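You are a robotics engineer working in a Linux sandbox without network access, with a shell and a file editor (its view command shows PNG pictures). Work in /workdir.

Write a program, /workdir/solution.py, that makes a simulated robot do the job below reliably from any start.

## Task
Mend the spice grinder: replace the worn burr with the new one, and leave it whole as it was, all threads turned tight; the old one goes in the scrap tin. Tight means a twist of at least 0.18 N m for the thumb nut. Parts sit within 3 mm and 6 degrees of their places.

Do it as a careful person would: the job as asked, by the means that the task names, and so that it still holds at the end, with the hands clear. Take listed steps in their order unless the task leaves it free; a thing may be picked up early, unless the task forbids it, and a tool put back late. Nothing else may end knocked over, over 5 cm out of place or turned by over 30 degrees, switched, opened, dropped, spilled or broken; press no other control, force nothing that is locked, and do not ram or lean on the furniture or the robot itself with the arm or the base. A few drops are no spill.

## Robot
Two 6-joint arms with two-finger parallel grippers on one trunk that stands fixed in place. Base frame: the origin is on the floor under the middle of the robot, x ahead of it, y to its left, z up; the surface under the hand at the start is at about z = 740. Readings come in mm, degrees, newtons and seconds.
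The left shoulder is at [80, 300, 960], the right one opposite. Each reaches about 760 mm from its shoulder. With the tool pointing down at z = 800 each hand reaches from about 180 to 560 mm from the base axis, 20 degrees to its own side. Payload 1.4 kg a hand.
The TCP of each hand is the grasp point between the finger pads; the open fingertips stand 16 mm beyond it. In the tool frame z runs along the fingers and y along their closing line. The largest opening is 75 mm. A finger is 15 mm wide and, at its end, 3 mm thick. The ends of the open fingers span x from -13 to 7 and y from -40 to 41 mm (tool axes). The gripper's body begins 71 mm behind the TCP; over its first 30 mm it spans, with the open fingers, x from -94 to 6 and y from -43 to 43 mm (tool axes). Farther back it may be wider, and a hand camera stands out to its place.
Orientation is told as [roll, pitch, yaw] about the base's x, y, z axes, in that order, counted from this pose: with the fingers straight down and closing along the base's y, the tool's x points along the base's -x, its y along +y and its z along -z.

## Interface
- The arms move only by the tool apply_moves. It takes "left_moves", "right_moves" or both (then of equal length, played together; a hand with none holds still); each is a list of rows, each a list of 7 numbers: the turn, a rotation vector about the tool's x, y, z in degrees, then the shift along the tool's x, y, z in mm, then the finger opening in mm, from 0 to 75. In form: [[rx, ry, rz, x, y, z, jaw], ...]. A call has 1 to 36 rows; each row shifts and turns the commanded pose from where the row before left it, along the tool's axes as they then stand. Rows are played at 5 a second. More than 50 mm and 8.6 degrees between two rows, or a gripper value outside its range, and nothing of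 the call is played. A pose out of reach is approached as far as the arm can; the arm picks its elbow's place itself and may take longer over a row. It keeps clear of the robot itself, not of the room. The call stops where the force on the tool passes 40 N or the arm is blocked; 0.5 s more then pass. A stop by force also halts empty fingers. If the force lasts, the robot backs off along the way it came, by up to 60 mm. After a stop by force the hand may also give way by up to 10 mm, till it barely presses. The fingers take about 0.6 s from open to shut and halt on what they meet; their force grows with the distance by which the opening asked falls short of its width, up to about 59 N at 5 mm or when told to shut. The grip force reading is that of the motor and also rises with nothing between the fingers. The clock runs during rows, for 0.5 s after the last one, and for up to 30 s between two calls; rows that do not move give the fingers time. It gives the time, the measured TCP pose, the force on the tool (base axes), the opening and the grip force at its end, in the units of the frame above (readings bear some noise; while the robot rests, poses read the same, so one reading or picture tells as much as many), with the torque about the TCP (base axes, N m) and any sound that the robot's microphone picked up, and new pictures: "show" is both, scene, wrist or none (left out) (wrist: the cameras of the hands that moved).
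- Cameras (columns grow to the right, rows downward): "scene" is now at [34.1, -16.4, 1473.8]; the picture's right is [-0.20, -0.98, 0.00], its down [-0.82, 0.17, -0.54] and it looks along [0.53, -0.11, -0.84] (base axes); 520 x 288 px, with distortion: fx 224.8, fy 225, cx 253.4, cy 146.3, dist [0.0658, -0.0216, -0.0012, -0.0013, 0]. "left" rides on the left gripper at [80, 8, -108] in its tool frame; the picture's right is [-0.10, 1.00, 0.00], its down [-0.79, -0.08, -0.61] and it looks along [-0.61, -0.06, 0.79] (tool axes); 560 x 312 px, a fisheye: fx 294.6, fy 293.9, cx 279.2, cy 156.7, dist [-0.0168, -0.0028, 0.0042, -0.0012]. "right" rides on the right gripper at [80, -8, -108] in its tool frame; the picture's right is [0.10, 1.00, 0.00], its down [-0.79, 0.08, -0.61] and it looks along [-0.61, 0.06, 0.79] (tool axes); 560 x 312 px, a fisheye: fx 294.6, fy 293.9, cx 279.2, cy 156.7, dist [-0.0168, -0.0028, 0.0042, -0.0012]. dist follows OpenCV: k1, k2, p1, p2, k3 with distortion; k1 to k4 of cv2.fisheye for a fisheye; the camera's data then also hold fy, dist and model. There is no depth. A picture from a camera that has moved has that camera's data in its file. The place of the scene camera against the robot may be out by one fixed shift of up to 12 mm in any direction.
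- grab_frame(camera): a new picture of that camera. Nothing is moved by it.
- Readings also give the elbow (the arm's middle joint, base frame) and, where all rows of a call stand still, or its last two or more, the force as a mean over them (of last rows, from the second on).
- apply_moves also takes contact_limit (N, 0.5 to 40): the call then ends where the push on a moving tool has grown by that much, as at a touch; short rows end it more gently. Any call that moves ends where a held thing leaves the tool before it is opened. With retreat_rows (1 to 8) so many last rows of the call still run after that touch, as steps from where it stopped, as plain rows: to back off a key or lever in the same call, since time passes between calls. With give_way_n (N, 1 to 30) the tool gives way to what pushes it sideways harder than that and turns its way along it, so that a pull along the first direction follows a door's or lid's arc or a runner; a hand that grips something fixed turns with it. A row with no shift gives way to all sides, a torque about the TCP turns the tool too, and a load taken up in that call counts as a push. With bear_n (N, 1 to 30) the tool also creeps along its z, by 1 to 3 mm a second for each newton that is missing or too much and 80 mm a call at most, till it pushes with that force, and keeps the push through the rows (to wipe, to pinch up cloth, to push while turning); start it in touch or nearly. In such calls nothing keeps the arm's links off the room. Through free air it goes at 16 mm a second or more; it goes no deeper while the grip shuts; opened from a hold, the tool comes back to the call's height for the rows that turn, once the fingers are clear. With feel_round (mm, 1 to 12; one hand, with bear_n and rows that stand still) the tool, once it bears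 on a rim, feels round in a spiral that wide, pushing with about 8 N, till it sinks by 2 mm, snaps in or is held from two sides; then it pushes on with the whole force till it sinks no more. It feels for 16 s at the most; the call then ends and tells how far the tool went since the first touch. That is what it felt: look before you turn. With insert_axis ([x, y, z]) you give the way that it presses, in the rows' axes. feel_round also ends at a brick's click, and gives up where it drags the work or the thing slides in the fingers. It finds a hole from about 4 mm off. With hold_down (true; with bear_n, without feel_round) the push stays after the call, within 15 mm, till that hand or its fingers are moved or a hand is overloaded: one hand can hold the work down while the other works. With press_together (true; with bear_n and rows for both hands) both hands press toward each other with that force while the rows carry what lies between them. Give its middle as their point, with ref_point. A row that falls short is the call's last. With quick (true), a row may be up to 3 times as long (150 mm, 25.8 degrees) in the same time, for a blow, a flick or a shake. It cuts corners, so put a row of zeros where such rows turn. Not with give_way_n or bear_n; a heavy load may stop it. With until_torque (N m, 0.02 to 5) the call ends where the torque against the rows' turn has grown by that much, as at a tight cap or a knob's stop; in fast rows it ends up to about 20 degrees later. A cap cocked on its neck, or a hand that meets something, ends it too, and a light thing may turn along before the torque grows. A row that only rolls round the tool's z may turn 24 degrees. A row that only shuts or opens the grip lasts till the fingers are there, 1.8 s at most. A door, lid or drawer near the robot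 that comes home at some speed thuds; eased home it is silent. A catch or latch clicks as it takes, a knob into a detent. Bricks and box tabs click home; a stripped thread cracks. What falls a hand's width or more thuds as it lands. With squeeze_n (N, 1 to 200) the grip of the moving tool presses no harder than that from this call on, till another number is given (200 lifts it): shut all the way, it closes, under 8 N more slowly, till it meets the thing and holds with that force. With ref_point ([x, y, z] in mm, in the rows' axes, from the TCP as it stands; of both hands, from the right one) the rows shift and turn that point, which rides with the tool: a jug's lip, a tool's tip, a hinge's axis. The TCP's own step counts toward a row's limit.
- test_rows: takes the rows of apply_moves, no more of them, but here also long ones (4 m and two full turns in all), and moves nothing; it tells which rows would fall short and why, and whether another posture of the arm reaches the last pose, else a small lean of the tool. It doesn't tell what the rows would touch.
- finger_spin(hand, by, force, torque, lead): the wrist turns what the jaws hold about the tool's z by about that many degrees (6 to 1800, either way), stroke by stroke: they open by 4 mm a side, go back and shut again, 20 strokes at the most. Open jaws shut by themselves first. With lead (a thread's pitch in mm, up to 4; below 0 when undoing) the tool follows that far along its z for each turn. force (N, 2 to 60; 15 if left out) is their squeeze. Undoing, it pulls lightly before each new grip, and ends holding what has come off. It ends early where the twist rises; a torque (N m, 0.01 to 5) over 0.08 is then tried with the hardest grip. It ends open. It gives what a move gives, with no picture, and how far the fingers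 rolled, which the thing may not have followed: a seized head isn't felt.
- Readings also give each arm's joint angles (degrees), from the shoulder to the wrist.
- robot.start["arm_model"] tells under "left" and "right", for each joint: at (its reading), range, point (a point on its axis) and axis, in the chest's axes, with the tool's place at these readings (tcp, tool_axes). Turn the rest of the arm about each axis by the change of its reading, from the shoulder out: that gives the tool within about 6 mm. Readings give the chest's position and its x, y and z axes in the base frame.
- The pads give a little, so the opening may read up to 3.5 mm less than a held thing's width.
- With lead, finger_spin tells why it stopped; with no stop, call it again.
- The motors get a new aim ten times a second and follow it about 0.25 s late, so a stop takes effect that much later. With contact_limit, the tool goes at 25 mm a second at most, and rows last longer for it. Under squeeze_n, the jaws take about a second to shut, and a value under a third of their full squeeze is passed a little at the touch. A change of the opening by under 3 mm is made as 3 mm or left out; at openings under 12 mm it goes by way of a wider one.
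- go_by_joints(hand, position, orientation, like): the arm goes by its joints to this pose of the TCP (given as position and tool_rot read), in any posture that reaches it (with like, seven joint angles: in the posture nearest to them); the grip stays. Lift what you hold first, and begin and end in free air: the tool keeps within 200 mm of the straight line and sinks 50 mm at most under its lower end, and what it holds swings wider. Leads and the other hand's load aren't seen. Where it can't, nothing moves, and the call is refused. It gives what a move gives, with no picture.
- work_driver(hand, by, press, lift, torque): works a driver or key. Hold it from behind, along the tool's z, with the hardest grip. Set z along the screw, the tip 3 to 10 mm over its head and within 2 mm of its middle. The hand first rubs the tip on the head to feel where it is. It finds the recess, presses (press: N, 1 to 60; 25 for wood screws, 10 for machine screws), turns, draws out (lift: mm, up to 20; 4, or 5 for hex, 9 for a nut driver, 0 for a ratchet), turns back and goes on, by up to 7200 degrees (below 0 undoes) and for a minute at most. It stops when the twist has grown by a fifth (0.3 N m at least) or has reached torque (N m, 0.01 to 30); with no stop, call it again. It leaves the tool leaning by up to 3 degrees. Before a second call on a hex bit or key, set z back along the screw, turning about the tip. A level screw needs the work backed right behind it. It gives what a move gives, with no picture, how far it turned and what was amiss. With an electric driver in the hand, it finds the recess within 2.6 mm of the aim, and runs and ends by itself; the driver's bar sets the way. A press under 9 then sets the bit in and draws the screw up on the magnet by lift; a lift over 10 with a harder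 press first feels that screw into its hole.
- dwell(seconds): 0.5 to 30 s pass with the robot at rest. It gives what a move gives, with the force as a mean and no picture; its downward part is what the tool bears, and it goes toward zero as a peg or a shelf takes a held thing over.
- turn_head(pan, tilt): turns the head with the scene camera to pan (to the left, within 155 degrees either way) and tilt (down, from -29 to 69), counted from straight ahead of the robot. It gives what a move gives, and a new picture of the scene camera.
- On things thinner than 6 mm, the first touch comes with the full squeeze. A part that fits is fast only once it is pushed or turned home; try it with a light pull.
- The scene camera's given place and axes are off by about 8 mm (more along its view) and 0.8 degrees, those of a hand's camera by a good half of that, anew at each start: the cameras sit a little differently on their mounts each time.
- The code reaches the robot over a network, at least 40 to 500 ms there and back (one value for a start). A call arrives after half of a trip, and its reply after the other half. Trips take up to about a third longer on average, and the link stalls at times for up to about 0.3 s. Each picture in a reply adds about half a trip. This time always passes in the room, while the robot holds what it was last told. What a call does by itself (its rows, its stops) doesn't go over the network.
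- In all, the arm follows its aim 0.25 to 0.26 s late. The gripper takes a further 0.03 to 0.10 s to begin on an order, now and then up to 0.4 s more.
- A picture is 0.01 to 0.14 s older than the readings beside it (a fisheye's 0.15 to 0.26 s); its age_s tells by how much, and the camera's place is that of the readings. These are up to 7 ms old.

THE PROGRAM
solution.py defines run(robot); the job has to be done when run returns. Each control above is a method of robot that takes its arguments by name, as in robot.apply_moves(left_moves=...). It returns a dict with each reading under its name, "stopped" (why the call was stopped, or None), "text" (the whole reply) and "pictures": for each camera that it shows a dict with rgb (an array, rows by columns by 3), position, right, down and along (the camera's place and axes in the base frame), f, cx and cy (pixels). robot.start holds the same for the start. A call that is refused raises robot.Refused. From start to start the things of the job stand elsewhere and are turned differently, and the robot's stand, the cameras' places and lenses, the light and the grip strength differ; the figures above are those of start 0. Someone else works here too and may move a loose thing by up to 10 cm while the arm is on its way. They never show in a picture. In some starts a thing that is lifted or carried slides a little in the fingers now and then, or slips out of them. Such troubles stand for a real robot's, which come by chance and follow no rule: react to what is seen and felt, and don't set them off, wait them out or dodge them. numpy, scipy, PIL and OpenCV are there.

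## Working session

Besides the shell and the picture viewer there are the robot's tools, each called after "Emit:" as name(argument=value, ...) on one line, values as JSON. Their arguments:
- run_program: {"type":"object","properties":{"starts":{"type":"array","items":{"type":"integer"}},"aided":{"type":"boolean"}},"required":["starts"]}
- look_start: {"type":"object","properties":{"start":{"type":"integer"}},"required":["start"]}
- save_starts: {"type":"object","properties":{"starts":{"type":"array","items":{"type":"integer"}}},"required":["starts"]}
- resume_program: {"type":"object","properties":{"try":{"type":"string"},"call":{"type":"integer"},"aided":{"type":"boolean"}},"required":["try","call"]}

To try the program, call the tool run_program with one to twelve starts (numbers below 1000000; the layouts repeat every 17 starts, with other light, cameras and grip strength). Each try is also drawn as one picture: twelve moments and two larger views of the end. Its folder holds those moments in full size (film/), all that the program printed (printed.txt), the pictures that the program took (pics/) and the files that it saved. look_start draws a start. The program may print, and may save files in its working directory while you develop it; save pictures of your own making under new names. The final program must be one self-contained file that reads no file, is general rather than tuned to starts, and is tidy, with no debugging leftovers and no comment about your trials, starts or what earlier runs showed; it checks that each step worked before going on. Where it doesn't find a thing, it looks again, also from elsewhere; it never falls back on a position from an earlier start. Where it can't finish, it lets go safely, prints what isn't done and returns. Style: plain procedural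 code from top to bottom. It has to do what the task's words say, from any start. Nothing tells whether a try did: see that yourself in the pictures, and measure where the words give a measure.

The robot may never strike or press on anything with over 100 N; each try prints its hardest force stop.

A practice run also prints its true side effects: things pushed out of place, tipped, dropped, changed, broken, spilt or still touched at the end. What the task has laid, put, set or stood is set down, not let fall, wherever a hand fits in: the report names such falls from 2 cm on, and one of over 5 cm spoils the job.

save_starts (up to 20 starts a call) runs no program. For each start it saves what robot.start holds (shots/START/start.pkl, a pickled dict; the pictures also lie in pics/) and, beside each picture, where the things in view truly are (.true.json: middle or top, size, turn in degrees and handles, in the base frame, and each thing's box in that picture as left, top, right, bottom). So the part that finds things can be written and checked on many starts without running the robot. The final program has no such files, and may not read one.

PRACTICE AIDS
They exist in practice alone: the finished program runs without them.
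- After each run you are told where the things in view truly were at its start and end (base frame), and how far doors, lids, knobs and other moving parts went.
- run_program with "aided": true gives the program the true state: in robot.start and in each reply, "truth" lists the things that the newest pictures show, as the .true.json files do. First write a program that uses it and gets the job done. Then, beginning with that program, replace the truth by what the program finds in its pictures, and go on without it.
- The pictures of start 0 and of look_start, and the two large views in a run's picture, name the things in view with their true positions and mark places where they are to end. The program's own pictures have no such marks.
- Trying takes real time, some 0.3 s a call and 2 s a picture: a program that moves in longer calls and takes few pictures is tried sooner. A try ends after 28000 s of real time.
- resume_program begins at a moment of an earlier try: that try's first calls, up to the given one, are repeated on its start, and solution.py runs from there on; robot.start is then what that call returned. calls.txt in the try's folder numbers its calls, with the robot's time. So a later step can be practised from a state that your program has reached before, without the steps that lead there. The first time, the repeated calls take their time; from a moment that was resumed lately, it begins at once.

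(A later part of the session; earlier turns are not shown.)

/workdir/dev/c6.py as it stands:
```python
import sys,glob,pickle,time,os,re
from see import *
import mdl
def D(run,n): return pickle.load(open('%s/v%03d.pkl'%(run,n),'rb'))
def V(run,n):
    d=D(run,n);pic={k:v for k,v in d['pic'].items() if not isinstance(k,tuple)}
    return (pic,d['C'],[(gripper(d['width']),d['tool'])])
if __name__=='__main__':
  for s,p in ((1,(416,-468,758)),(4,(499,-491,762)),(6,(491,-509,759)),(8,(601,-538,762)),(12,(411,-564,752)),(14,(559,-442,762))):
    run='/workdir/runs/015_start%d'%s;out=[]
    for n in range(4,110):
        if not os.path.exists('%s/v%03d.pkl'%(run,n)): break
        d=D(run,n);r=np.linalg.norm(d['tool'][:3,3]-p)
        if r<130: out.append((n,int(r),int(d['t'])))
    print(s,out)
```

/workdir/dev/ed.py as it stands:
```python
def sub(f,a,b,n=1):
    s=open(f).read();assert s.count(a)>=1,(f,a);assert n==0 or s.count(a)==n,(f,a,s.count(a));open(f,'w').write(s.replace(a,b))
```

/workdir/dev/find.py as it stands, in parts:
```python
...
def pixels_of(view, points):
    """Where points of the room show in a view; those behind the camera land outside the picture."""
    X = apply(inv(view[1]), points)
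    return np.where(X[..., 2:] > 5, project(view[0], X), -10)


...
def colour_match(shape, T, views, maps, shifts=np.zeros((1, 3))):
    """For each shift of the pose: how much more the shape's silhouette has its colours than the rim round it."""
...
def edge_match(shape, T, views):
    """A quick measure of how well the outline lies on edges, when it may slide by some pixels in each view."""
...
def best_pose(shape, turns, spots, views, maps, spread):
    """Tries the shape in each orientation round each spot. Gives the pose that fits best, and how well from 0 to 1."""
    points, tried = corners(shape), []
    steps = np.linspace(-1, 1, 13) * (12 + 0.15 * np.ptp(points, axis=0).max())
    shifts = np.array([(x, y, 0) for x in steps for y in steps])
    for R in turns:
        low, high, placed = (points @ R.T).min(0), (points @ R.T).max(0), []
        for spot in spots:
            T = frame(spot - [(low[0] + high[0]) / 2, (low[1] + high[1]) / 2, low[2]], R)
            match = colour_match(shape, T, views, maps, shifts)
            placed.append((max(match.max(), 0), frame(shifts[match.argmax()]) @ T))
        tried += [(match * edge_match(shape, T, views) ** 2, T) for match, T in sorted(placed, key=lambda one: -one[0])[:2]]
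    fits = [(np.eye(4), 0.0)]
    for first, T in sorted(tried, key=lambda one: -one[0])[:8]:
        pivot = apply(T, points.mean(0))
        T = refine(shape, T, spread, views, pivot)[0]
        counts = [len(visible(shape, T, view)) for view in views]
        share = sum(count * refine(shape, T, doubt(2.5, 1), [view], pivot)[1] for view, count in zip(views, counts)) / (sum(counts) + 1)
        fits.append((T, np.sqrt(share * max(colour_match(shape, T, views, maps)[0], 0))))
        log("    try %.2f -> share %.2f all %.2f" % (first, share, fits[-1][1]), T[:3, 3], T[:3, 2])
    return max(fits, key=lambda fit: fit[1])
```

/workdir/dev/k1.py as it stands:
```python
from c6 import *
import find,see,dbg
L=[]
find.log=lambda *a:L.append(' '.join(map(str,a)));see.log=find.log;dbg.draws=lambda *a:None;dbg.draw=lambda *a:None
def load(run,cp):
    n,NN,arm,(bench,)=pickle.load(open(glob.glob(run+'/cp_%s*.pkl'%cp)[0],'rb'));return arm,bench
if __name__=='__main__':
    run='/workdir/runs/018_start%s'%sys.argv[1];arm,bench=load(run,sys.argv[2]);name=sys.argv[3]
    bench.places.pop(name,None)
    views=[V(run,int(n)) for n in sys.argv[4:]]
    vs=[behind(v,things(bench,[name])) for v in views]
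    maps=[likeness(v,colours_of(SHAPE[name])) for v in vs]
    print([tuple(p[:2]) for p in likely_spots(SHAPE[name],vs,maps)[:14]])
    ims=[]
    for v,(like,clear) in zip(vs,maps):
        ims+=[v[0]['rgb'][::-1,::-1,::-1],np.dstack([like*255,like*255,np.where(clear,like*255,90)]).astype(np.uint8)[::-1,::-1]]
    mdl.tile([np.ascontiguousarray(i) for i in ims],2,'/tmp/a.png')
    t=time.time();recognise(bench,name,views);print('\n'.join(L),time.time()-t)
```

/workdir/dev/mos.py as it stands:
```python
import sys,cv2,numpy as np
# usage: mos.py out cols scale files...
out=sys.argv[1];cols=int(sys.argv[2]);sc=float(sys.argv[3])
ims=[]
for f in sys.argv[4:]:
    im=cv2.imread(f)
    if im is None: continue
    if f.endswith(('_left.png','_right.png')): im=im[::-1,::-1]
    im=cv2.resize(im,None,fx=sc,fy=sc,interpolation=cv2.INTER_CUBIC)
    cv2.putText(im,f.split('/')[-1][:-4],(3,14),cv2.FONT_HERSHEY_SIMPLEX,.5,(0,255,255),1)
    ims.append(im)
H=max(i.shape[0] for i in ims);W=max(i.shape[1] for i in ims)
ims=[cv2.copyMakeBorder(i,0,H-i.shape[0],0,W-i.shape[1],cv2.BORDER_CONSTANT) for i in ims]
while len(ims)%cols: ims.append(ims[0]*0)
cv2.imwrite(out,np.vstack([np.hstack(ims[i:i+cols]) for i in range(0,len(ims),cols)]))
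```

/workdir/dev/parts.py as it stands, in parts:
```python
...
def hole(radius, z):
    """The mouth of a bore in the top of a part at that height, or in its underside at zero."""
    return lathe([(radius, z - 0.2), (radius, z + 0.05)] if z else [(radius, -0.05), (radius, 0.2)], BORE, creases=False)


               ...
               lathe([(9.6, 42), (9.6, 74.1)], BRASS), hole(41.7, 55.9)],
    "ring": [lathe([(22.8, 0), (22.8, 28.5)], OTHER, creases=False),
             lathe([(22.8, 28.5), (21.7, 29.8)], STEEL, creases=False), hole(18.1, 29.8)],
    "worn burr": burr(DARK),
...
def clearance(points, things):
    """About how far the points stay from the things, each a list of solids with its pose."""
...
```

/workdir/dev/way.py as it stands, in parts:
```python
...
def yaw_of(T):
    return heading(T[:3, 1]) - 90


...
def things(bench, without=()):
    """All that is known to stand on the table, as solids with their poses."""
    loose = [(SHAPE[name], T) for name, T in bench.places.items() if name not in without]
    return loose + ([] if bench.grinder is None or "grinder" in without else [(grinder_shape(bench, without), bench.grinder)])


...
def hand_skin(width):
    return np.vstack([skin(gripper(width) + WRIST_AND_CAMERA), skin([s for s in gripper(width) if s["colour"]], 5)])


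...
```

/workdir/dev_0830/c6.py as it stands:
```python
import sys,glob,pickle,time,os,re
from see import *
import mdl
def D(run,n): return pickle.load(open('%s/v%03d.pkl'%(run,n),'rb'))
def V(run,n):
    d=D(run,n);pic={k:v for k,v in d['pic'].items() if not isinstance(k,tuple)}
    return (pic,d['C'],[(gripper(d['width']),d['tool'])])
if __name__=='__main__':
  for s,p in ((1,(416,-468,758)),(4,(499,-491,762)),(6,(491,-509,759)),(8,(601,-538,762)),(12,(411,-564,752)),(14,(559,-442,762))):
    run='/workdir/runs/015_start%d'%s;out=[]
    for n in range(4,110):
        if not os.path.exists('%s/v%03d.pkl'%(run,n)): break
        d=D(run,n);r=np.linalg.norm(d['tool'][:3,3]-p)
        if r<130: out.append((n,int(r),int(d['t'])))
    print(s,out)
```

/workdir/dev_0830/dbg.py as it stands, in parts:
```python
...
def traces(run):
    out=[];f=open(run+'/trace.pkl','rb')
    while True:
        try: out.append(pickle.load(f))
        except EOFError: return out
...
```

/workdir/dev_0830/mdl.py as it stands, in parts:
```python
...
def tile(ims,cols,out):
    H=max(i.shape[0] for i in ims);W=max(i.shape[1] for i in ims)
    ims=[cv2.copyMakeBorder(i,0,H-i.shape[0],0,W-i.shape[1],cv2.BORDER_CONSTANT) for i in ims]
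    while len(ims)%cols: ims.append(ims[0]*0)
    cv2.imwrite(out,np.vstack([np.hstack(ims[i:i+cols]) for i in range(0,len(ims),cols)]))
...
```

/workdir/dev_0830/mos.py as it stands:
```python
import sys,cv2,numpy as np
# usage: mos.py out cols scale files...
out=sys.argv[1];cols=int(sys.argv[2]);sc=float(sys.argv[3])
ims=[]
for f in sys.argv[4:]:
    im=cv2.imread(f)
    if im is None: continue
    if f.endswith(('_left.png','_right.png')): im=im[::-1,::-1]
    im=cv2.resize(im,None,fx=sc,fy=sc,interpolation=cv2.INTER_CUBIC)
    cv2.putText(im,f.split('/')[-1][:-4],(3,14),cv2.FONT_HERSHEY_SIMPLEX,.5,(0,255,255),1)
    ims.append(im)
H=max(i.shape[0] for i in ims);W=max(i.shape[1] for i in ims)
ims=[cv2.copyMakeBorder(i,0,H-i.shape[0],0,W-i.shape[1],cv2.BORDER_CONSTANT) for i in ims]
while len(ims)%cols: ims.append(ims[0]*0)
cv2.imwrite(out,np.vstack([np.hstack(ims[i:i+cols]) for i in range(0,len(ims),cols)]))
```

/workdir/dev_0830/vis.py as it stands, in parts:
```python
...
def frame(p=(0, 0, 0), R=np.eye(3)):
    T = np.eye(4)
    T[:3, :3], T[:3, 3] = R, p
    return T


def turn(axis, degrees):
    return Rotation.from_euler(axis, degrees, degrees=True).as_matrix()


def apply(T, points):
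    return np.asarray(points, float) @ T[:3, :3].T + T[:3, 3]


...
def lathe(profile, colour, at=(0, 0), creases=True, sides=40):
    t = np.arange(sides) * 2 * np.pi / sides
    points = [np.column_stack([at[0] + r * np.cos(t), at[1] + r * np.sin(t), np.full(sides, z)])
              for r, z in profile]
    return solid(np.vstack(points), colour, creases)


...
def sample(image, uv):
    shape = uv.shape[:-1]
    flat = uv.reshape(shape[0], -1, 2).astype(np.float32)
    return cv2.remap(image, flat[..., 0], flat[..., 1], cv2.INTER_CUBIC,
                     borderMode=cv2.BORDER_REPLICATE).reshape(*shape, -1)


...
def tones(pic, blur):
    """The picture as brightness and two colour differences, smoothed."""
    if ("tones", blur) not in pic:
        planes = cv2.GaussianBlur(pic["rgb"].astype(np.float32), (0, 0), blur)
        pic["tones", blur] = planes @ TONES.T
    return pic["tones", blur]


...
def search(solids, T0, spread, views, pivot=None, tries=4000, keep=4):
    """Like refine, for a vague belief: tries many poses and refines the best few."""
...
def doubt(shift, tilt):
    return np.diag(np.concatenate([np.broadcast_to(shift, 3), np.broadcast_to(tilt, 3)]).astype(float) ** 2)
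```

```bash
cd /workdir/runs; cat > ../dev/fin.py <<'EOF'
import sys,glob,pickle,numpy as np
for run in sorted(glob.glob('/workdir/runs/%s_start*'%sys.argv[1])):
    first,last={},{}
    for f in sorted(glob.glob(run+'/v*.pkl')):
        for x in pickle.load(open(f,'rb'))['truth'] or []:
            if 'centre' in x: first.setdefault(x['name'],x);last[x['name']]=x
    if not last: continue
    b0,b1=first['spice grinder base'] if 'spice grinder base' in first else [v for k,v in first.items() if 'base' in k][0],[v for k,v in last.items() if 'base' in k][0]
    s='%s base moved %.0f yaw %+.0f'%(run[-11:],np.linalg.norm(np.subtract(b0['centre'],b1['centre'])),b1['yaw']-b0['yaw'])
    for k,x in last.items():
        if any(w in k for w in('hopper','crank','ring','nut')):
            s+=' | %s d%s y%+.0f t%d'%(k.split()[-1],np.subtract(np.subtract(x['centre'],b1['centre']),np.subtract(first[k]['centre'],b0['centre'])).astype(int),(x['yaw']-b1['yaw']+180)%360-180,x['tilt'])
    print(s)
EOF
python3 ../dev/fin.py 018; awk '/===== 11/{p=1} p' 018_start40/log.txt | cut -c1-200; for s in 42 45; do awk '/===== 03/{p=1} /===== 04/{p=0} /===== 08/{p=1} /===== 09/{p=0} p' 018_start$s/log.txt | grep -E "spokes|hopper \[|grip |hover" | cut -c1-220; done
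```

```text
018_start35 base moved 3 yaw +0 | ring d[1 0 0] y+0 t0 | hopper d[0 0 0] y+0 t0 | crank d[0 0 0] y+0 t0 | nut d[0 0 0] y+143 t0
018_start37 base moved 0 yaw +0 | ring d[ -85 -132  -72] y-39 t0 | hopper d[-158   45  -78] y+17 t0 | crank d[ -83  172 -152] y+59 t0 | nut d[-141  280 -165] y+53 t0
018_start38 base moved 0 yaw +0 | ring d[0 1 0] y+0 t0 | hopper d[0 0 0] y+0 t0 | crank d[0 0 0] y+0 t0 | nut d[0 0 0] y-18 t0
018_start39 base moved 2 yaw +0 | ring d[0 0 0] y-8 t0 | hopper d[0 0 0] y+0 t0 | crank d[ 1 -1 -2] y+0 t5 | nut d[ 14  15 -54] y+168 t124
018_start40 base moved 0 yaw +0 | ring d[1 0 0] y+1 t0 | hopper d[0 0 0] y+0 t0 | crank d[-2  0  0] y-3 t0 | nut d[0 0 0] y-82 t0
018_start41 base moved 1 yaw +0 | ring d[0 1 0] y-4 t0 | hopper d[0 1 0] y-1 t0 | crank d[0 0 0] y-2 t0 | nut d[1 0 0] y+112 t0
018_start42 base moved 0 yaw +0 | ring d[0 0 0] y-1 t0 | hopper d[-1  1  0] y-5 t0 | crank d[-2  1  0] y-3 t0 | nut d[0 0 0] y-101 t0
018_start44 base moved 0 yaw +0 | ring d[0 0 0] y+2 t0 | hopper d[0 0 0] y+0 t0 | crank d[-1  2  0] y-3 t0 | nut d[0 0 0] y-49 t0
018_start45 base moved 0 yaw +0 | ring d[1 0 0] y+1 t0 | hopper d[1 0 0] y-1 t0 | crank d[-1  0  0] y-2 t0 | nut d[0 0 0] y-40 t0
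018_start46 base moved 1 yaw +0 | ring d[1 0 0] y-3 t0 | hopper d[1 0 0] y-2 t0 | crank d[0 0 0] y+1 t0 | nut d[0 0 0] y-71 t0
018_start47 base moved 20 yaw +1 | ring d[ 1 -1  0] y-1 t0 | hopper d[1 0 0] y-1 t0 | crank d[0 0 0] y-1 t0 | nut d[0 0 0] y-29 t0
018_start50 base moved 1 yaw +1 | ring d[1 0 0] y-2 t0 | hopper d[1 0 0] y-2 t0 | crank d[-1  1  0] y-3 t0 | nut d[0 0 0] y-44 t0
===== 11 crank t 1175.7 view 130 bias [ 0.64 -0.46 -0.37  0.4   0.31  1.04]
CHECKPOINT 11_crank call 599
  travel 20 974 0 [ 452.22 -300.27  954.03] 2 5 2
  grinder 131 0.72 [-0.15 -1.78 -1.14  0.08  0.14  0.09]
  on shaft crank 0.93 [-0.21  0.6  -0.31  0.05  0.12 -7.04]
  settle 0 [-0.25  0.62 -0.22]
  grinder 132 0.72 [ 0.33 -1.62 -1.31  0.06  0.15 -0.06]
  on shaft crank 0.93 [-0.26  0.59 -0.22  0.19  0.33 -6.19]
  grinder 133 0.74 [-0.12 -2.03 -1.3  -0.03  0.17  0.05]
  on shaft crank 0.93 [-0.2   0.66 -0.25  0.1   0.18 -6.09]
  grinder 134 0.75 [-0.51 -2.13 -1.32 -0.06  0.25  0.17]
  on shaft crank 0.91 [-0.23  0.58 -0.19 -0.11 -0.08 -6.1 ]
  grinder 135 0.75 [-0.43 -2.29 -1.22 -0.03  0.18  0.26]
  on shaft crank 0.92 [-0.27  0.57 -0.26 -0.22  0.13 -5.91]
  grinder 136 0.7 [-0.38 -1.86 -1.08 -0.03  0.22  0.33]
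  on shaft crank 0.9 [-0.32  0.49 -0.17 -0.27 -0.08 -5.63]
  grinder 137 0.72 [-0.51 -1.88 -1.38 -0.07  0.23  0.27]
  on shaft crank 0.91 [-0.37  0.41 -0.01 -0.22  0.11 -5.34]
  grinder 138 0.71 [-0.13 -1.85  0.04 -0.07  0.11  0.15]
  on shaft crank 0.86 [-0.37  0.42  0.11 -0.2  -0.12 -5.11]
TROUBLE 1202.8 ('the crank stays askew',)
  travel 20 974 0 [ 452.22 -300.27  954.03] 1 5 2
  grinder 139 0.7 [-0.38 -0.26 -1.1  -0.02  0.14  0.11]
  on shaft crank 0.92 [-0.24  0.61 -0.23  0.56 -0.09 -4.08]
  settle 1 [ 0.77 -0.18  0.97]
  grinder 140 0.74 [ 0.11 -1.62 -1.06  0.06  0.1   0.13]
  on shaft crank 0.92 [-0.22  0.6  -0.3   0.52  0.15 -3.75]
  grinder 141 0.71 [-0.28 -1.65 -0.88  0.08  0.18  0.01]
  on shaft crank 0.91 [-0.16  0.63 -0.3   0.41  0.09 -3.56]
  grinder 142 0.71 [-0.26 -1.8  -0.82  0.01  0.15  0.1 ]
  on shaft crank 0.92 [-0.24  0.58 -0.24  0.23  0.13 -3.71]
  grinder 143 0.72 [-0.36 -1.86 -0.87 -0.01  0.24  0.08]
  on shaft crank 0.91 [-0.22  0.6  -0.16  0.28 -0.11 -3.64]
  grinder 144 0.7 [-0.35 -1.87 -0.79  0.02  0.19  0.2 ]
  on shaft crank 0.92 [-0.26  0.58 -0.23  0.09  0.11 -3.69]
  grinder 145 0.72 [-0.43 -1.8  -0.98 -0.06  0.23  0.22]
  on shaft crank 0.92 [-0.26  0.56 -0.26 -0.15  0.09 -3.79]
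  grinder 146 0.69 [ 0.27 -2.17  0.28  0.    0.04  0.11]
  on shaft crank 0.89 [-0.3   0.56 -0.3  -0.15  0.1  -3.55]
  travel 20 966 0 [ 360.   -299.67 1010.  ] 1 4 1
431.7 gripped w 19.0 33.4 F [-4.82, -0.65, -0.44] T [-0.01, -0.07, -0.01]  base [477, -206, 828] y-125 t0 | hopper [482, -209, 855] y-125 t0
  grip 54 0.7 [-0.23  0.02  0.19 -0.23 -0.28  0.13] w 19.0
  spokes 3 2.72 1.17
  grip 55 0.65 [-0.07  0.03 -0.12 -0.02 -0.11  0.05] w 19.0
  spokes -1 5.14 0.46
455.5 down w 19.0 33.4 F [-0.05, -0.71, 3.08] T [-0.01, 0.14, 0.11]  base [477, -206, 828] y-125 t0 | hopper [369, 97, 777] y-85 t1
669.1 gripped w 19.0 33.4 F [-0.22, -0.67, 3.68] T [0.09, 0.12, 0.06]  base [477, -206, 828] y-125 t0 | hopper [370, 96, 777] y-85 t0
  grip 85 0.67 [-0.13  0.65 -0.22 -0.28 -0.67  0.12] w 19.0
  spokes 0 4.82 0.71
  grip 86 0.72 [-0.01 -0.01  0.16  0.04  0.03  0.01] w 19.0
  spokes 1 2.51 1.17
  hover [-5.91 -5.22 12.26 -0.46  0.76  0.23]
  grip 87 0.71 [-0.   -0.03  0.    0.06 -0.01  0.03] w 19.0
  spokes 1 2.47 1.14
  hover [-0.03  0.21 -1.42 -0.42 -0.34  0.52]
703.1 down w 19.0 32.9 F [-0.51, -1.17, 3.24] T [0.06, 0.04, 0.08]  base [477, -206, 828] y-125 t0 | hopper [483, -209, 855] y-130 t0
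706.4 fitted w 33.3 0.2 F [-0.15, -0.13, -2.62] T [0.03, -0.06, 0.03]  base [477, -206, 828] y-125 t0 | new burr [483, -210, 824] y77 t0 | ring [483, -210, 827] y-126 t0 | hopper [482, -209, 855] y-130 t0 | crank [406, -
447.3 gripped w 19.1 34.4 F [-2.42, -1.48, 0.07] T [0.04, 0.02, -0.01]  base [450, -164, 828] y-66 t0 | hopper [456, -161, 855] y-66 t0
  grip 56 0.58 [-0.53  0.4  -0.37 -0.13 -0.1   0.14] w 19.1
  spokes 2 2.14 0.53
  grip 57 0.62 [ 0.02 -0.09 -0.24  0.09 -0.1  -0.05] w 19.1
  spokes 0 3.04 0.91
469.4 down w 19.1 34.5 F [-0.45, -1.15, 3.94] T [0.06, 0.29, 0.03]  base [450, -164, 828] y-66 t0 | hopper [342, -70, 777] y-45 t0
705.9 gripped w 19.1 34.2 F [-0.69, 0.14, 3.5] T [0.0, 0.15, 0.07]  base [450, -164, 828] y-66 t0 | hopper [343, -70, 777] y-45 t0
  grip 89 0.63 [-0.36  0.5  -0.16 -0.24 -0.37  0.12] w 19.1
  spokes 2 3.14 0.82
  grip 90 0.6 [ 0.01 -0.02  0.18  0.04  0.07 -0.01] w 19.1
  spokes -1 2.2 0.82
  hover [-5.41 -4.3  17.71 -0.61  0.18 -1.55]
  grip 91 0.65 [-0.02  0.04  0.14 -0.07  0.03  0.  ] w 19.1
  spokes 0 2.16 0.72
  hover [-0.2   0.09 -0.27 -0.2   0.15  0.18]
736.9 down w 19.1 33.6 F [-0.01, 0.34, 3.04] T [0.02, 0.2, 0.1]  base [450, -164, 828] y-66 t0 | hopper [457, -162, 855] y-67 t0
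741.3 fitted w 33.1 0.0 F [-0.07, -0.32, -2.97] T [0.03, -0.07, 0.06]  base [450, -164, 828] y-66 t0 | new burr [457, -162, 824] y104 t0 | ring [457, -162, 827] y-65 t0 | hopper [457, -162, 855] y-67 t0 | crank [384, -25
```

```bash
cd /workdir/runs; python3 ../dev/mos.py /tmp/a.png 3 1 018_start39/v12[0-5]_right.png; python3 - <<'EOF'
import pickle
for n in range(119,126):
    d=pickle.load(open('018_start39/v%03d.pkl'%n,'rb'))
    print(n,[x for x in (d['truth'] or []) if 'nut' in x['name']])
EOF
```

```text
119 [{'name': 'thumb nut', 'centre': [492.0, -152.0, 860.0], 'size': [26.0, 26.0, 17.0], 'yaw': 59.0, 'tilt': 124, 'foot_top_z': [843.0, 877.0]}]
120 [{'name': 'thumb nut', 'centre': [492.0, -152.0, 860.0], 'size': [26.0, 26.0, 17.0], 'yaw': 59.0, 'tilt': 124, 'foot_top_z': [843.0, 877.0]}]
121 [{'name': 'thumb nut', 'centre': [492.0, -152.0, 860.0], 'size': [26.0, 26.0, 17.0], 'yaw': 59.0, 'tilt': 124, 'foot_top_z': [843.0, 877.0]}]
122 [{'name': 'thumb nut', 'centre': [492.0, -152.0, 860.0], 'size': [26.0, 26.0, 17.0], 'yaw': 59.0, 'tilt': 124, 'foot_top_z': [843.0, 877.0]}]
123 [{'name': 'thumb nut', 'centre': [492.0, -152.0, 860.0], 'size': [26.0, 26.0, 17.0], 'yaw': 59.0, 'tilt': 124, 'foot_top_z': [843.0, 877.0]}]
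124 [{'name': 'thumb nut', 'centre': [492.0, -152.0, 860.0], 'size': [26.0, 26.0, 17.0], 'yaw': 59.0, 'tilt': 124, 'foot_top_z': [843.0, 877.0]}]
125 [{'name': 'thumb nut', 'centre': [492.0, -152.0, 860.0], 'size': [26.0, 26.0, 17.0], 'yaw': 59.0, 'tilt': 124, 'foot_top_z': [843.0, 877.0]}]
```

View /tmp/a.png

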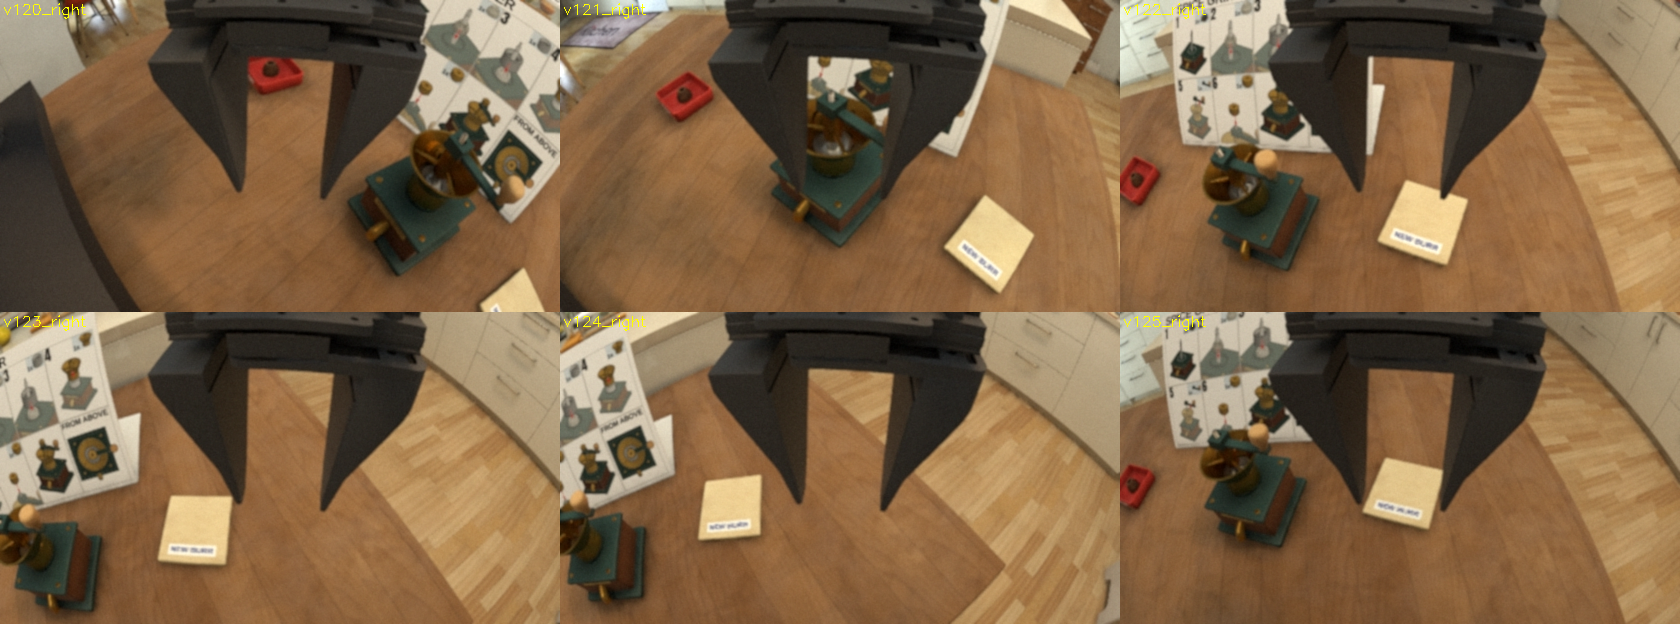

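```bash
cd /workdir/dev; cat > k2.py <<'EOF'
from k1 import *
from hand import *
run='/workdir/runs/018_start37';arm,bench=load(run,'05')
for n in (69,70,71,85):
    d=D(run,n);P=hand_skin(round(d['width']));W=apply(d['tool'],P)
    c=np.array([clearance(w[None],things(bench,['ring'])) for w in W]);k=c.argsort()[:3]
    print(n,d['tool'][:3,3],d['q'],c[k],P[k],W[k][0])
print(bench.grinder[:3,3],yaw_of(bench.grinder),{k:v[:3,3] for k,v in bench.places.items()})
for t in dbg.traces(run):
    if 556<t['t']<570: print(t['t'],len(t['rows']),t['qc']-t['q'],t['F'],t['T'],t['w'])
EOF
python3 k2.py; cd ../runs/018_start37; python3 ../../dev/mos.py /tmp/a.png 2 1.4 v069_right.png v071_right.png film/*.png 2>/dev/null; ls film; python3 ../../dev/mos.py /tmp/a.png 2 1.5 v069_right.png v071_right.png
```

```text
69 [ 465.57 -326.4   798.45] [  0.07  53.37  70.85  61.34  94.45 -18.96] [28.25 28.25 32.14] [[-60.    58.5  -51.  ]
 [-60.    58.5  -51.  ]
 [-60.    42.88 -51.  ]] [ 501.96 -244.73  838.81]
70 [ 465.   -325.14  780.87] [  0.1   55.23  71.65  58.85  94.44 -17.53] [10.99 10.99 19.01] [[-60.    58.5  -51.  ]
 [-60.    58.5  -51.  ]
 [-60.    42.88 -51.  ]] [ 503.4  -244.23  820.9 ]
71 [ 467.29 -324.57  773.88] [ -0.17  53.97  74.98  54.44  93.44 -18.25] [ 8.14  8.14 17.06] [[-60.    58.5  -51.  ]
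 [-60.    58.5  -51.  ]
 [-60.    42.88 -51.  ]] [ 503.59 -244.24  816.93]
85 [ 473.4  -326.71  773.98] [ -0.36  55.48  72.1   55.97  93.54 -18.94] [ 7.97  7.97 16.77] [[-60.    58.5  -51.  ]
 [-60.    58.5  -51.  ]
 [-60.    42.88 -51.  ]] [ 509.13 -246.04  816.87]
[ 528.97 -190.37  740.  ] -109.89452457118291 {'tin': array([579.92, 161.71, 740.  ]), 'board': array([ 511.1 , -485.89,  740.  ]), 'new burr': array([ 568.72, -518.52,  744.93]), 'nut': array([383.89,  93.35, 746.43]), 'crank': array([410.51, -20.34, 743.77]), 'hopper': array([ 369.35, -145.3 ,  741.87])}
556.7 5 [ 0.39  1.84  0.84 -1.24 -0.43 -0.27] [-0.77, -1.32, 5.21] [0.35, -0.15, -0.16] 66.7
558.0 3 [ 0.5   1.75  1.9  -2.12 -0.06 -0.16] [2.66, -1.84, 7.22] [0.59, -0.28, -0.11] 66.7
559.3 3 [ 0.6   2.02  2.32 -2.24  1.27 -0.05] [4.97, -1.69, 9.65] [0.9, -0.42, -0.09] 66.7
560.6 3 [ 0.61  2.55  2.08 -1.63  1.58 -0.02] [5.14, -1.53, 10.37] [0.93, -0.42, -0.22] 66.7
561.8 3 [ 0.65  2.96  1.98 -1.07  1.93  0.03] [4.91, -1.63, 10.97] [0.97, -0.49, -0.17] 66.7
563.1 3 [ 0.65  2.98  2.48 -1.15  2.19  0.03] [3.94, -1.59, 11.31] [0.99, -0.49, -0.15] 66.7
564.4 3 [ 0.67  3.36  2.42 -0.51  2.48  0.06] [4.8, -1.67, 12.4] [1.08, -0.53, -0.16] 66.7
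566.5 1 [ 0.58  3.25  1.99 -0.35  2.35  0.16] [2.31, -1.4, 11.29] [0.87, -0.62, -0.06] 45.5
569.2 9 [ 0.4  -1.61 -0.49  0.54  0.66  0.55] [0.2, -0.52, -2.43] [0.08, -0.04, 0.0] 22.3
00_0s.png
01_49s.png
02_117s.png
03_191s.png
04_276s.png
05_444s.png
06_615s.png
07_967s.png
08_1148s.png
09_1361s.png
10_1676s.png
11_1938s.png
```

View /tmp/a.png

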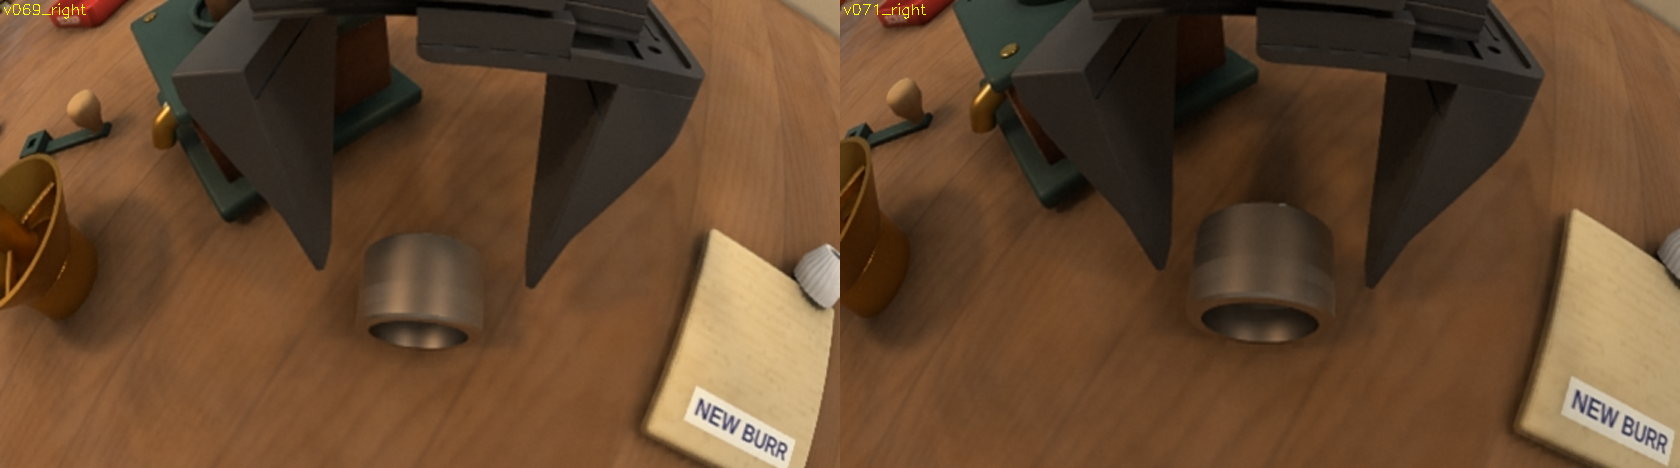

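```bash
cd /workdir/runs; grep -n -A40 "TROUBLE 656" 018_start39/log.txt | grep -v travel | cut -c1-140 | head -34; for s in 35 38 41 42 44 45 46 47 50; do awk '/===== 11/{p=1} p&&/on shaft crank/{sub(/\]/,"");printf "%s ",$NF} END{print ""}' 018_start$s/log.txt; done; cat > /tmp/rr.py <<'EOF'
import sys,glob,pickle
sys.path.insert(0,'/workdir/dev')
from c6 import *
ims=[]
def crop(run,n,c):
    v=V(run,n);uv=pixels_of(v,np.array(c,float));dist=np.linalg.norm(v[1][:3,3]-c);h=int(295*36/dist)
    x,y=uv.astype(int);im=v[0]['rgb'][max(y-h,0):y+h,max(x-h,0):x+h][::-1,::-1,::-1]
    if im.shape[0]!=2*h or im.shape[1]!=2*h: return None
    im=cv2.resize(im,(330,330),interpolation=cv2.INTER_CUBIC);im=(255*(im/255.)**0.7).astype(np.uint8)
    cv2.putText(im,'%s %d'%(run[-7:],n),(3,14),cv2.FONT_HERSHEY_SIMPLEX,.5,(0,255,255),1);return im
c=[]
for run in sorted(glob.glob('01[4578]_start*')):
    for f in sorted(glob.glob(run+'/v*.pkl'))[45:130]:
        n=int(f[-7:-4]);d=D(run,n)
        for x in d['truth'] or []:
            if x['name']=='grinding ring' and x['centre'][2]<760 and x['tilt']==0:
                e=d['C'][:3,3]-x['centre'];r=np.linalg.norm(e)
                if r<260 and e[2]/r>0.55: c.append((r/(e[2]/r),run,n,x['centre']))
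for _,run,n,p in sorted(c):
    im=crop(run,n,p)
    if im is not None: ims.append(im)
    if len(ims)>=10: break
mdl.tile([np.ascontiguousarray(i) for i in ims],5,'/tmp/a.png')
EOF
python3 /tmp/rr.py
```

```text
325:TROUBLE 656.0 ('the ring is not where it was', 'ring')
330-    try 0.29 -> share 0.28 all 0.41 [ 594.   -214.5   761.47] [0.86 0.52 0.05]
331-    try 0.29 -> share 0.27 all 0.41 [ 592.74 -213.24  762.6 ] [0.94 0.34 0.01]
332-    try 0.28 -> share 0.27 all 0.41 [ 591.86 -211.79  762.63] [0.99 0.15 0.  ]
333-    try 0.27 -> share 0.30 all 0.43 [ 601.38 -227.01  764.79] [ 0.72  0.69 -0.03]
334-    try 0.26 -> share 0.25 all 0.40 [ 596.03 -199.03  765.12] [ 0.8  -0.59 -0.08]
335-    try 0.26 -> share 0.24 all 0.37 [ 594.68 -199.9   765.4 ] [ 0.93 -0.37 -0.03]
336-    try 0.24 -> share 0.24 all 0.36 [ 612.47 -231.63  764.37] [0.35 0.94 0.01]
337-    try 0.24 -> share 0.28 all 0.37 [ 600.24 -325.66  764.13] [ 0.32  0.95 -0.02]
338-  recognise ring 0.43 [ 601.38 -227.01  764.79] [ 0.72  0.69 -0.03] 44
339-    try 0.36 -> share 0.28 all 0.42 [ 599.72 -129.04  762.64] [ 0.94 -0.34  0.02]
340-    try 0.34 -> share 0.26 all 0.40 [ 600.52 -126.09  763.83] [ 0.78 -0.63 -0.03]
341-    try 0.33 -> share 0.26 all 0.41 [ 602.7  -154.23  763.02] [ 0.69  0.72 -0.01]
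342-    try 0.33 -> share 0.23 all 0.38 [ 602.97 -153.84  763.47] [ 0.81  0.59 -0.01]
343-    try 0.32 -> share 0.27 all 0.41 [ 602.45 -154.29  763.17] [ 0.64  0.77 -0.02]
344-    try 0.32 -> share 0.26 all 0.43 [ 595.7  -135.55  762.06] [ 0.98 -0.21  0.01]
345-    try 0.31 -> share 0.36 all 0.46 [ 629.53 -151.    764.09] [ 0.06  1.   -0.02]
346-    try 0.30 -> share 0.30 all 0.41 [ 620.72 -154.99  764.6 ] [ 0.33  0.94 -0.05]
347-  recognise ring 0.46 [ 629.53 -151.    764.09] [ 0.06  1.   -0.02] 87
348-    try 0.31 -> share 0.66 all 0.66 [315.28   0.13 738.74] [0.03 0.   1.  ]
349-    try 0.24 -> share 0.41 all 0.46 [303.63 -17.89 760.94] [ 0.55  0.84 -0.  ]
350-    try 0.24 -> share 0.51 all 0.55 [312.97 -20.67 762.02] [ 0.15  0.99 -0.05]
351-    try 0.24 -> share 0.28 all 0.37 [ 600.24 -325.66  764.13] [ 0.32  0.95 -0.02]
352-    try 0.23 -> share 0.47 all 0.52 [311.62 -21.27 763.03] [ 0.21  0.98 -0.05]
353-    try 0.23 -> share 0.27 all 0.38 [328.84  -2.17 763.71] [-0.85  0.53  0.04]
354-    try 0.23 -> share 0.41 all 0.46 [302.15 -16.42 761.03] [ 0.64  0.77 -0.03]
355-    try 0.22 -> share 0.29 all 0.42 [ 623.51 -310.6   761.05] [-0.98  0.19  0.01]
356-  recognise ring 0.66 [315.28   0.13 738.74] [0.03 0.   1.  ] 1
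360-    try 0.24 -> share 0.53 all 0.60 [318.17   3.51 741.51] [0.02 0.01 1.  ]
361-    try 0.20 -> share 0.53 all 0.60 [318.15   3.57 741.56] [0.02 0.   1.  ]
362-    try 0.13 -> share 0.31 all 0.38 [305.79 -12.26 758.69] [0.58 0.81 0.04]
363-    try 0.13 -> share 0.31 all 0.38 [308.03  -6.65 756.7 ] [ 0.72  0.69 -0.05]
364-    try 0.12 -> share 0.28 all 0.35 [301.52  -0.56 756.05] [0.94 0.35 0.03]
365-    try 0.12 -> share 0.32 all 0.40 [303.48  -3.93 758.4 ] [ 0.88  0.48 -0.04]
-0.22 
-0.1 
-1.2 
-3.83 -4.05 -3.83 -3.18 -2.86 -2.67 -2.35 -2.19 
-2.39 
-1.96 
0.75 
-3.26 -2.87 -2.62 -2.3 -1.94 -1.53 -1.26 -1.01 
-5.12 -4.88 -4.65 -4.32 -4.98 -3.77 -3.9 -3.27 
```

View /tmp/a.png

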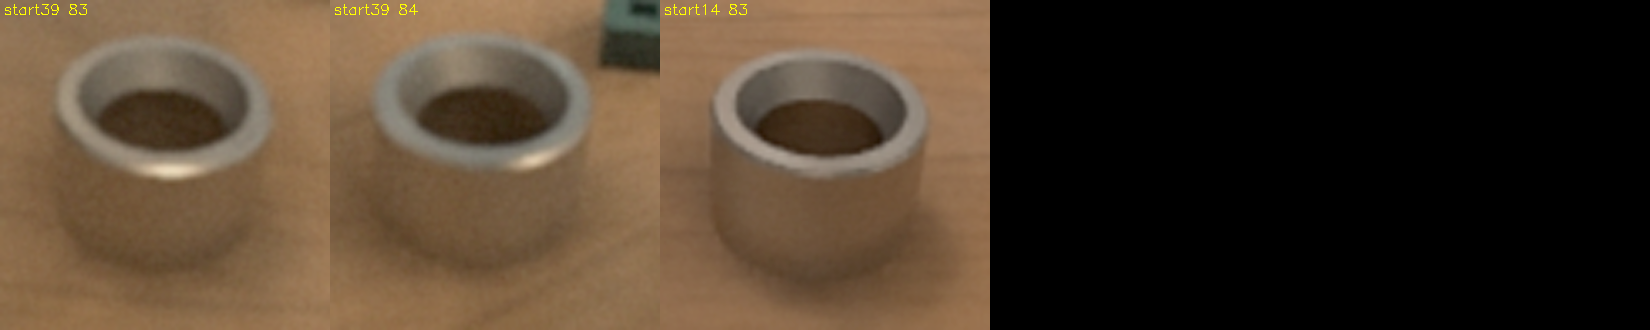

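```bash
cd /workdir/dev; cat > k3.py <<'EOF'
from k1 import *
ring=[lathe([(21.7,0),(22.8,1.3),(22.8,28.5),(21.7,29.8)],STEEL,creases=False),hole(18.1,29.8),hole(18.1,0)]
ims=[];t=np.radians(np.arange(0,360,4))
def circle(r,z): return np.column_stack([r*np.cos(t),r*np.sin(t),np.full(len(t),z)])
cases=[('018_start37',n,frame([447.6,-335.3,761.3] if n<75 else [453.25,-337.5,761.1],turn('z',27 if n<75 else 23)@turn('y',90))@frame([0,0,29.8],turn('x',180))) for n in (67,68,81,82)]
cases+=[('018_start39',n,frame([318.2,3.5,741])) for n in (83,84)]+[('018_start37',n,frame([445,-323,740])) for n in (89,90,93,94)]
for run,n,T in cases:
    v=V('/workdir/runs/'+run,n);T,share,_=search(ring,T,doubt([3,3,2],[2,2,2]),[v])
    eye=apply(inv(T),v[1][:3,3]);im=tones(v[0],0.6)[...,0];best=[]
    for r in np.arange(13,18.6,0.5):
        for z in np.arange(4,26,0.5):
            P=circle(r,z);top=P+(eye-P)*((29.8-z)/(eye[2]-z));ok=np.hypot(*top[:,:2].T)<16.5
            if ok.sum()<8: continue
            a,b=(sample(im[...,None],pixels_of(v,apply(T,P[ok]+[0,0,d]))[None])[0,:,0] for d in(1.2,-1.2))
            best.append((np.abs(np.log(a/b)).sum(),r,z))
    best.sort(reverse=True);print(run,n,round(share,2),[tuple(np.round(b,1).tolist()) for b in best[:5]])
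    c=apply(T,[0,0,15]);uv=pixels_of(v,c);h=int(295*36/np.linalg.norm(v[1][:3,3]-c));x,y=uv.astype(int);s=330/(2*h)
    crop=cv2.resize(v[0]['rgb'][y-h:y+h,x-h:x+h,::-1],(330,330),interpolation=cv2.INTER_CUBIC);crop=(255*(crop/255.)**0.7).astype(np.uint8)
    for P,col in((circle(18.1,29.8),(0,255,255)),(circle(*best[0][1:]),(0,0,255)),(circle(18.1,0),(255,255,0))):
        for p in (pixels_of(v,apply(T,P))-[x-h,y-h]+.5)*s: cv2.circle(crop,tuple(p.astype(int)),1,col,-1)
    ims.append(np.ascontiguousarray(crop[::-1,::-1]))
mdl.tile(ims,5,'/tmp/a.png')
EOF
python3 k3.py
```

```text
018_start37 67 0.62 [(10.2, 13.0, 9.0), (10.0, 13.5, 8.5), (9.9, 13.0, 8.5), (9.9, 13.5, 8.0), (9.8, 13.0, 9.5)]
018_start37 68 0.65 [(12.0, 13.5, 8.5), (12.0, 13.0, 9.0), (11.6, 13.0, 9.5), (11.5, 13.0, 8.5), (11.5, 14.0, 8.0)]
018_start37 81 0.6 [(8.3, 13.0, 22.5), (8.2, 13.0, 23.0), (8.0, 13.0, 9.0), (7.9, 13.5, 22.0), (7.8, 13.0, 8.5)]
018_start37 82 0.62 [(9.6, 13.0, 9.0), (9.3, 13.0, 8.5), (9.2, 14.0, 7.5), (9.2, 13.5, 8.0), (9.1, 13.5, 8.5)]
018_start39 83 0.49 [(35.2, 13.0, 22.0), (33.6, 13.0, 21.5), (33.6, 13.5, 21.5), (33.5, 13.0, 22.5), (32.4, 13.5, 21.0)]
018_start39 84 0.48 [(33.1, 13.0, 22.0), (31.4, 13.0, 21.5), (30.3, 13.0, 22.5), (30.3, 13.5, 21.5), (30.2, 13.5, 21.0)]
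018_start37 89 0.67 [(21.1, 13.0, 22.5), (21.0, 13.0, 23.0), (20.4, 13.0, 23.5), (20.3, 13.5, 23.5), (19.6, 13.0, 22.0)]
018_start37 90 0.7 [(13.0, 13.5, 22.5), (12.7, 13.0, 21.0), (12.6, 13.0, 21.5), (12.4, 13.5, 23.0), (12.3, 13.0, 22.0)]
018_start37 93 0.61 [(22.7, 13.0, 24.0), (21.2, 13.0, 24.5), (20.9, 13.0, 23.5), (19.6, 13.0, 23.0), (19.2, 13.0, 25.0)]
018_start37 94 0.63 [(20.2, 13.0, 24.0), (18.8, 13.0, 23.5), (18.5, 13.0, 24.5), (17.6, 13.5, 24.5), (17.5, 13.5, 25.0)]
```

View /tmp/a.png

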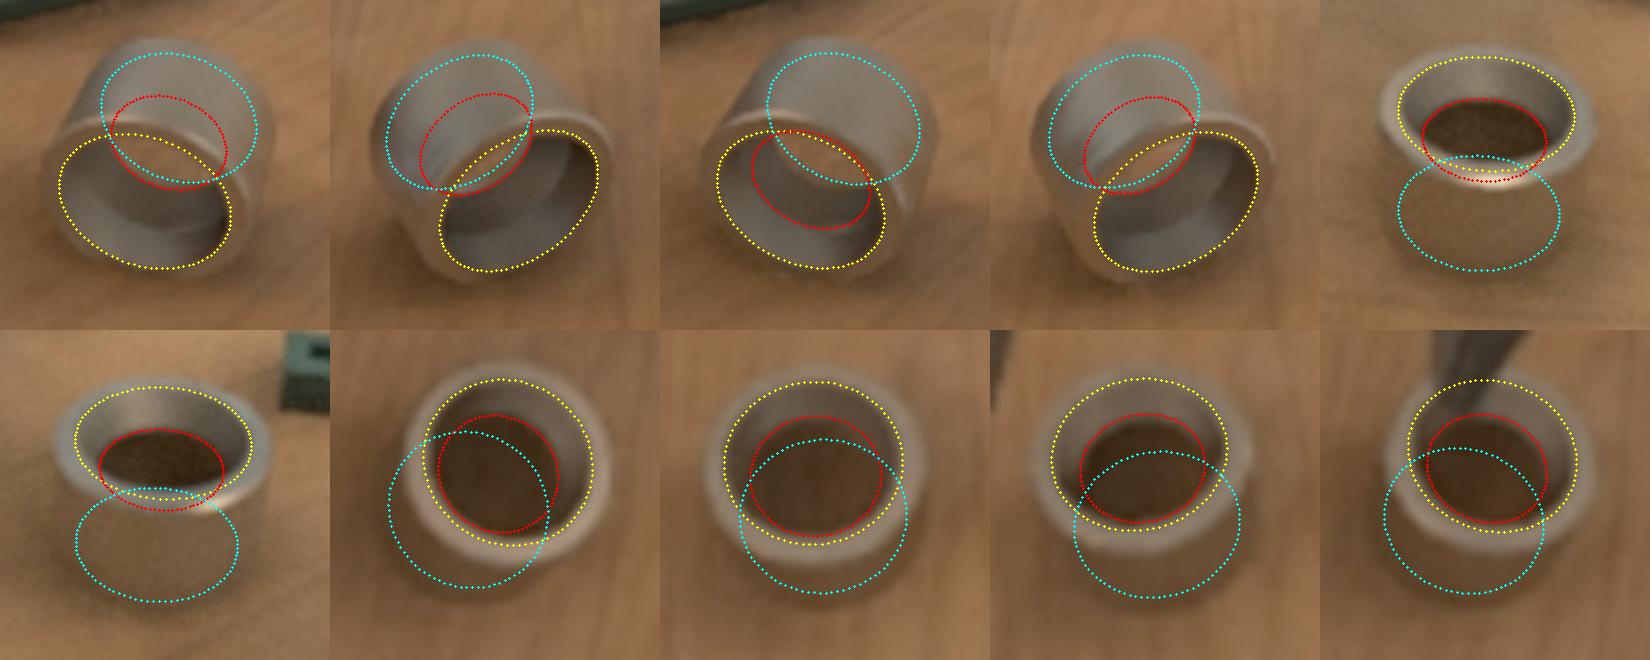

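```bash
cd /workdir/dev; cp -r /workdir/dev /workdir/dev_0930; cat ed.py; cat > /tmp/e1.py <<'EOF'
from ed import sub
sub('parts.py','''    "ring": [lathe([(22.8, 0), (22.8, 28.5)], OTHER, creases=False),
             lathe([(22.8, 28.5), (21.7, 29.8)], STEEL, creases=False), hole(18.1, 29.8)],''',
'''    "ring": [lathe([(22.8, 0), (22.8, 28.5)], OTHER, creases=False),
             lathe([(22.8, 28.5), (21.7, 29.8)], STEEL, creases=False), hole(18.1, 29.8), hole(18.1, 0)],''')
sub('find.py','''    for R in turns:
        low, high, placed = (points @ R.T).min(0), (points @ R.T).max(0), []
        for spot in spots:
            T = frame(spot - [(low[0] + high[0]) / 2, (low[1] + high[1]) / 2, low[2]], R)
            match = colour_match(shape, T, views, maps, shifts)
            placed.append((max(match.max(), 0), frame(shifts[match.argmax()]) @ T))
        tried += [(match * edge_match(shape, T, views) ** 2, T) for match, T in sorted(placed, key=lambda one: -one[0])[:2]]
    fits = [(np.eye(4), 0.0)]
    for first, T in sorted(tried, key=lambda one: -one[0])[:8]:
''','''    for spot in spots:
        placed = []
        for R in turns:
            low, high = (points @ R.T).min(0), (points @ R.T).max(0)
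            T = frame(spot - [(low[0] + high[0]) / 2, (low[1] + high[1]) / 2, low[2]], R)
            match = colour_match(shape, T, views, maps, shifts)
            if match.max() > 0.05:
                T = frame(shifts[match.argmax()]) @ T
                placed.append((match.max() * edge_match(shape, T, views) ** 2, T))
        tried += [(promise * 0.8 ** rank, T) for rank, (promise, T) in enumerate(sorted(placed, key=lambda one: -one[0]))]
    fits = [(np.eye(4), 0.0)]
    for first, T in sorted(tried, key=lambda one: -one[0])[:12]:
''')
EOF
python3 /tmp/e1.py 2>&1 || (cp /tmp/e1.py e_tmp.py; python3 e_tmp.py; rm e_tmp.py); python3 k1.py 37 05 ring 88 89 90 91 | sed 's/np.float64//g'; python3 k1.py 37 05 ring 92 93 94 95 | sed 's/np.float64//g' | tail -1
```

```text
def sub(f,a,b,n=1):
    s=open(f).read();assert s.count(a)>=1,(f,a);assert n==0 or s.count(a)==n,(f,a,s.count(a));open(f,'w').write(s.replace(a,b))
Traceback (most recent call last):
  File "/tmp/e1.py", line 1, in <module>
    from ed import sub
ModuleNotFoundError: No module named 'ed'
[((685.0), (-205.0)), ((675.0), (-105.0)), ((665.0), (-25.0)), ((670.0), (-140.0)), ((660.0), (170.0)), ((660.0), (105.0)), ((455.0), (-325.0)), ((220.0), (180.0)), ((775.0), (40.0)), ((470.0), (-480.0)), ((720.0), (-720.0)), ((365.0), (-730.0)), ((775.0), (280.0)), ((750.0), (-85.0))]
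    try 0.51 -> share 0.25 all 0.39 [ 695.69 -141.77  762.11] [-0.35  0.94 -0.02]
    try 0.40 -> share 0.26 all 0.40 [ 692.14 -143.47  761.8 ] [-0.34  0.94  0.  ]
    try 0.40 -> share 0.30 all 0.44 [ 688.68 -184.76  769.71] [ 0.01  0.04 -1.  ]
    try 0.30 -> share 0.23 all 0.38 [ 701.62 -139.46  760.98] [-0.61  0.8  -0.  ]
    try 0.29 -> share 0.28 all 0.39 [ 600.62 -199.    833.01] [-0.47  0.88  0.03]
    try 0.26 -> share 0.30 all 0.41 [ 697.8  -182.88  760.09] [-0.99 -0.16  0.04]
    try 0.25 -> share 0.66 all 0.55 [ 437.92 -324.66  740.32] [ 0.02 -0.01  1.  ]
    try 0.23 -> share 0.28 all 0.41 [ 700.69 -129.86  763.17] [-0.85  0.52  0.04]
    try 0.22 -> share 0.29 all 0.37 [ 605.87 -190.93  835.76] [-0.75  0.66 -0.01]
    try 0.20 -> share 0.34 all 0.46 [ 668.2  -183.95  740.01] [-0.    0.02  1.  ]
    try 0.18 -> share 0.36 all 0.40 [ 426.76 -313.77  760.13] [ 0.73 -0.69  0.02]
    try 0.18 -> share 0.27 all 0.39 [ 566.94 -164.35  835.36] [ 0.82 -0.57 -0.04]
  recognise ring 0.55 [ 437.92 -324.66  740.32] [ 0.02 -0.01  1.  ] -2 8.69548225402832
  recognise ring 0.57 [ 438.62 -321.41  738.07] [ 0.1  -0.04  0.99] -4 8.641477108001709
```

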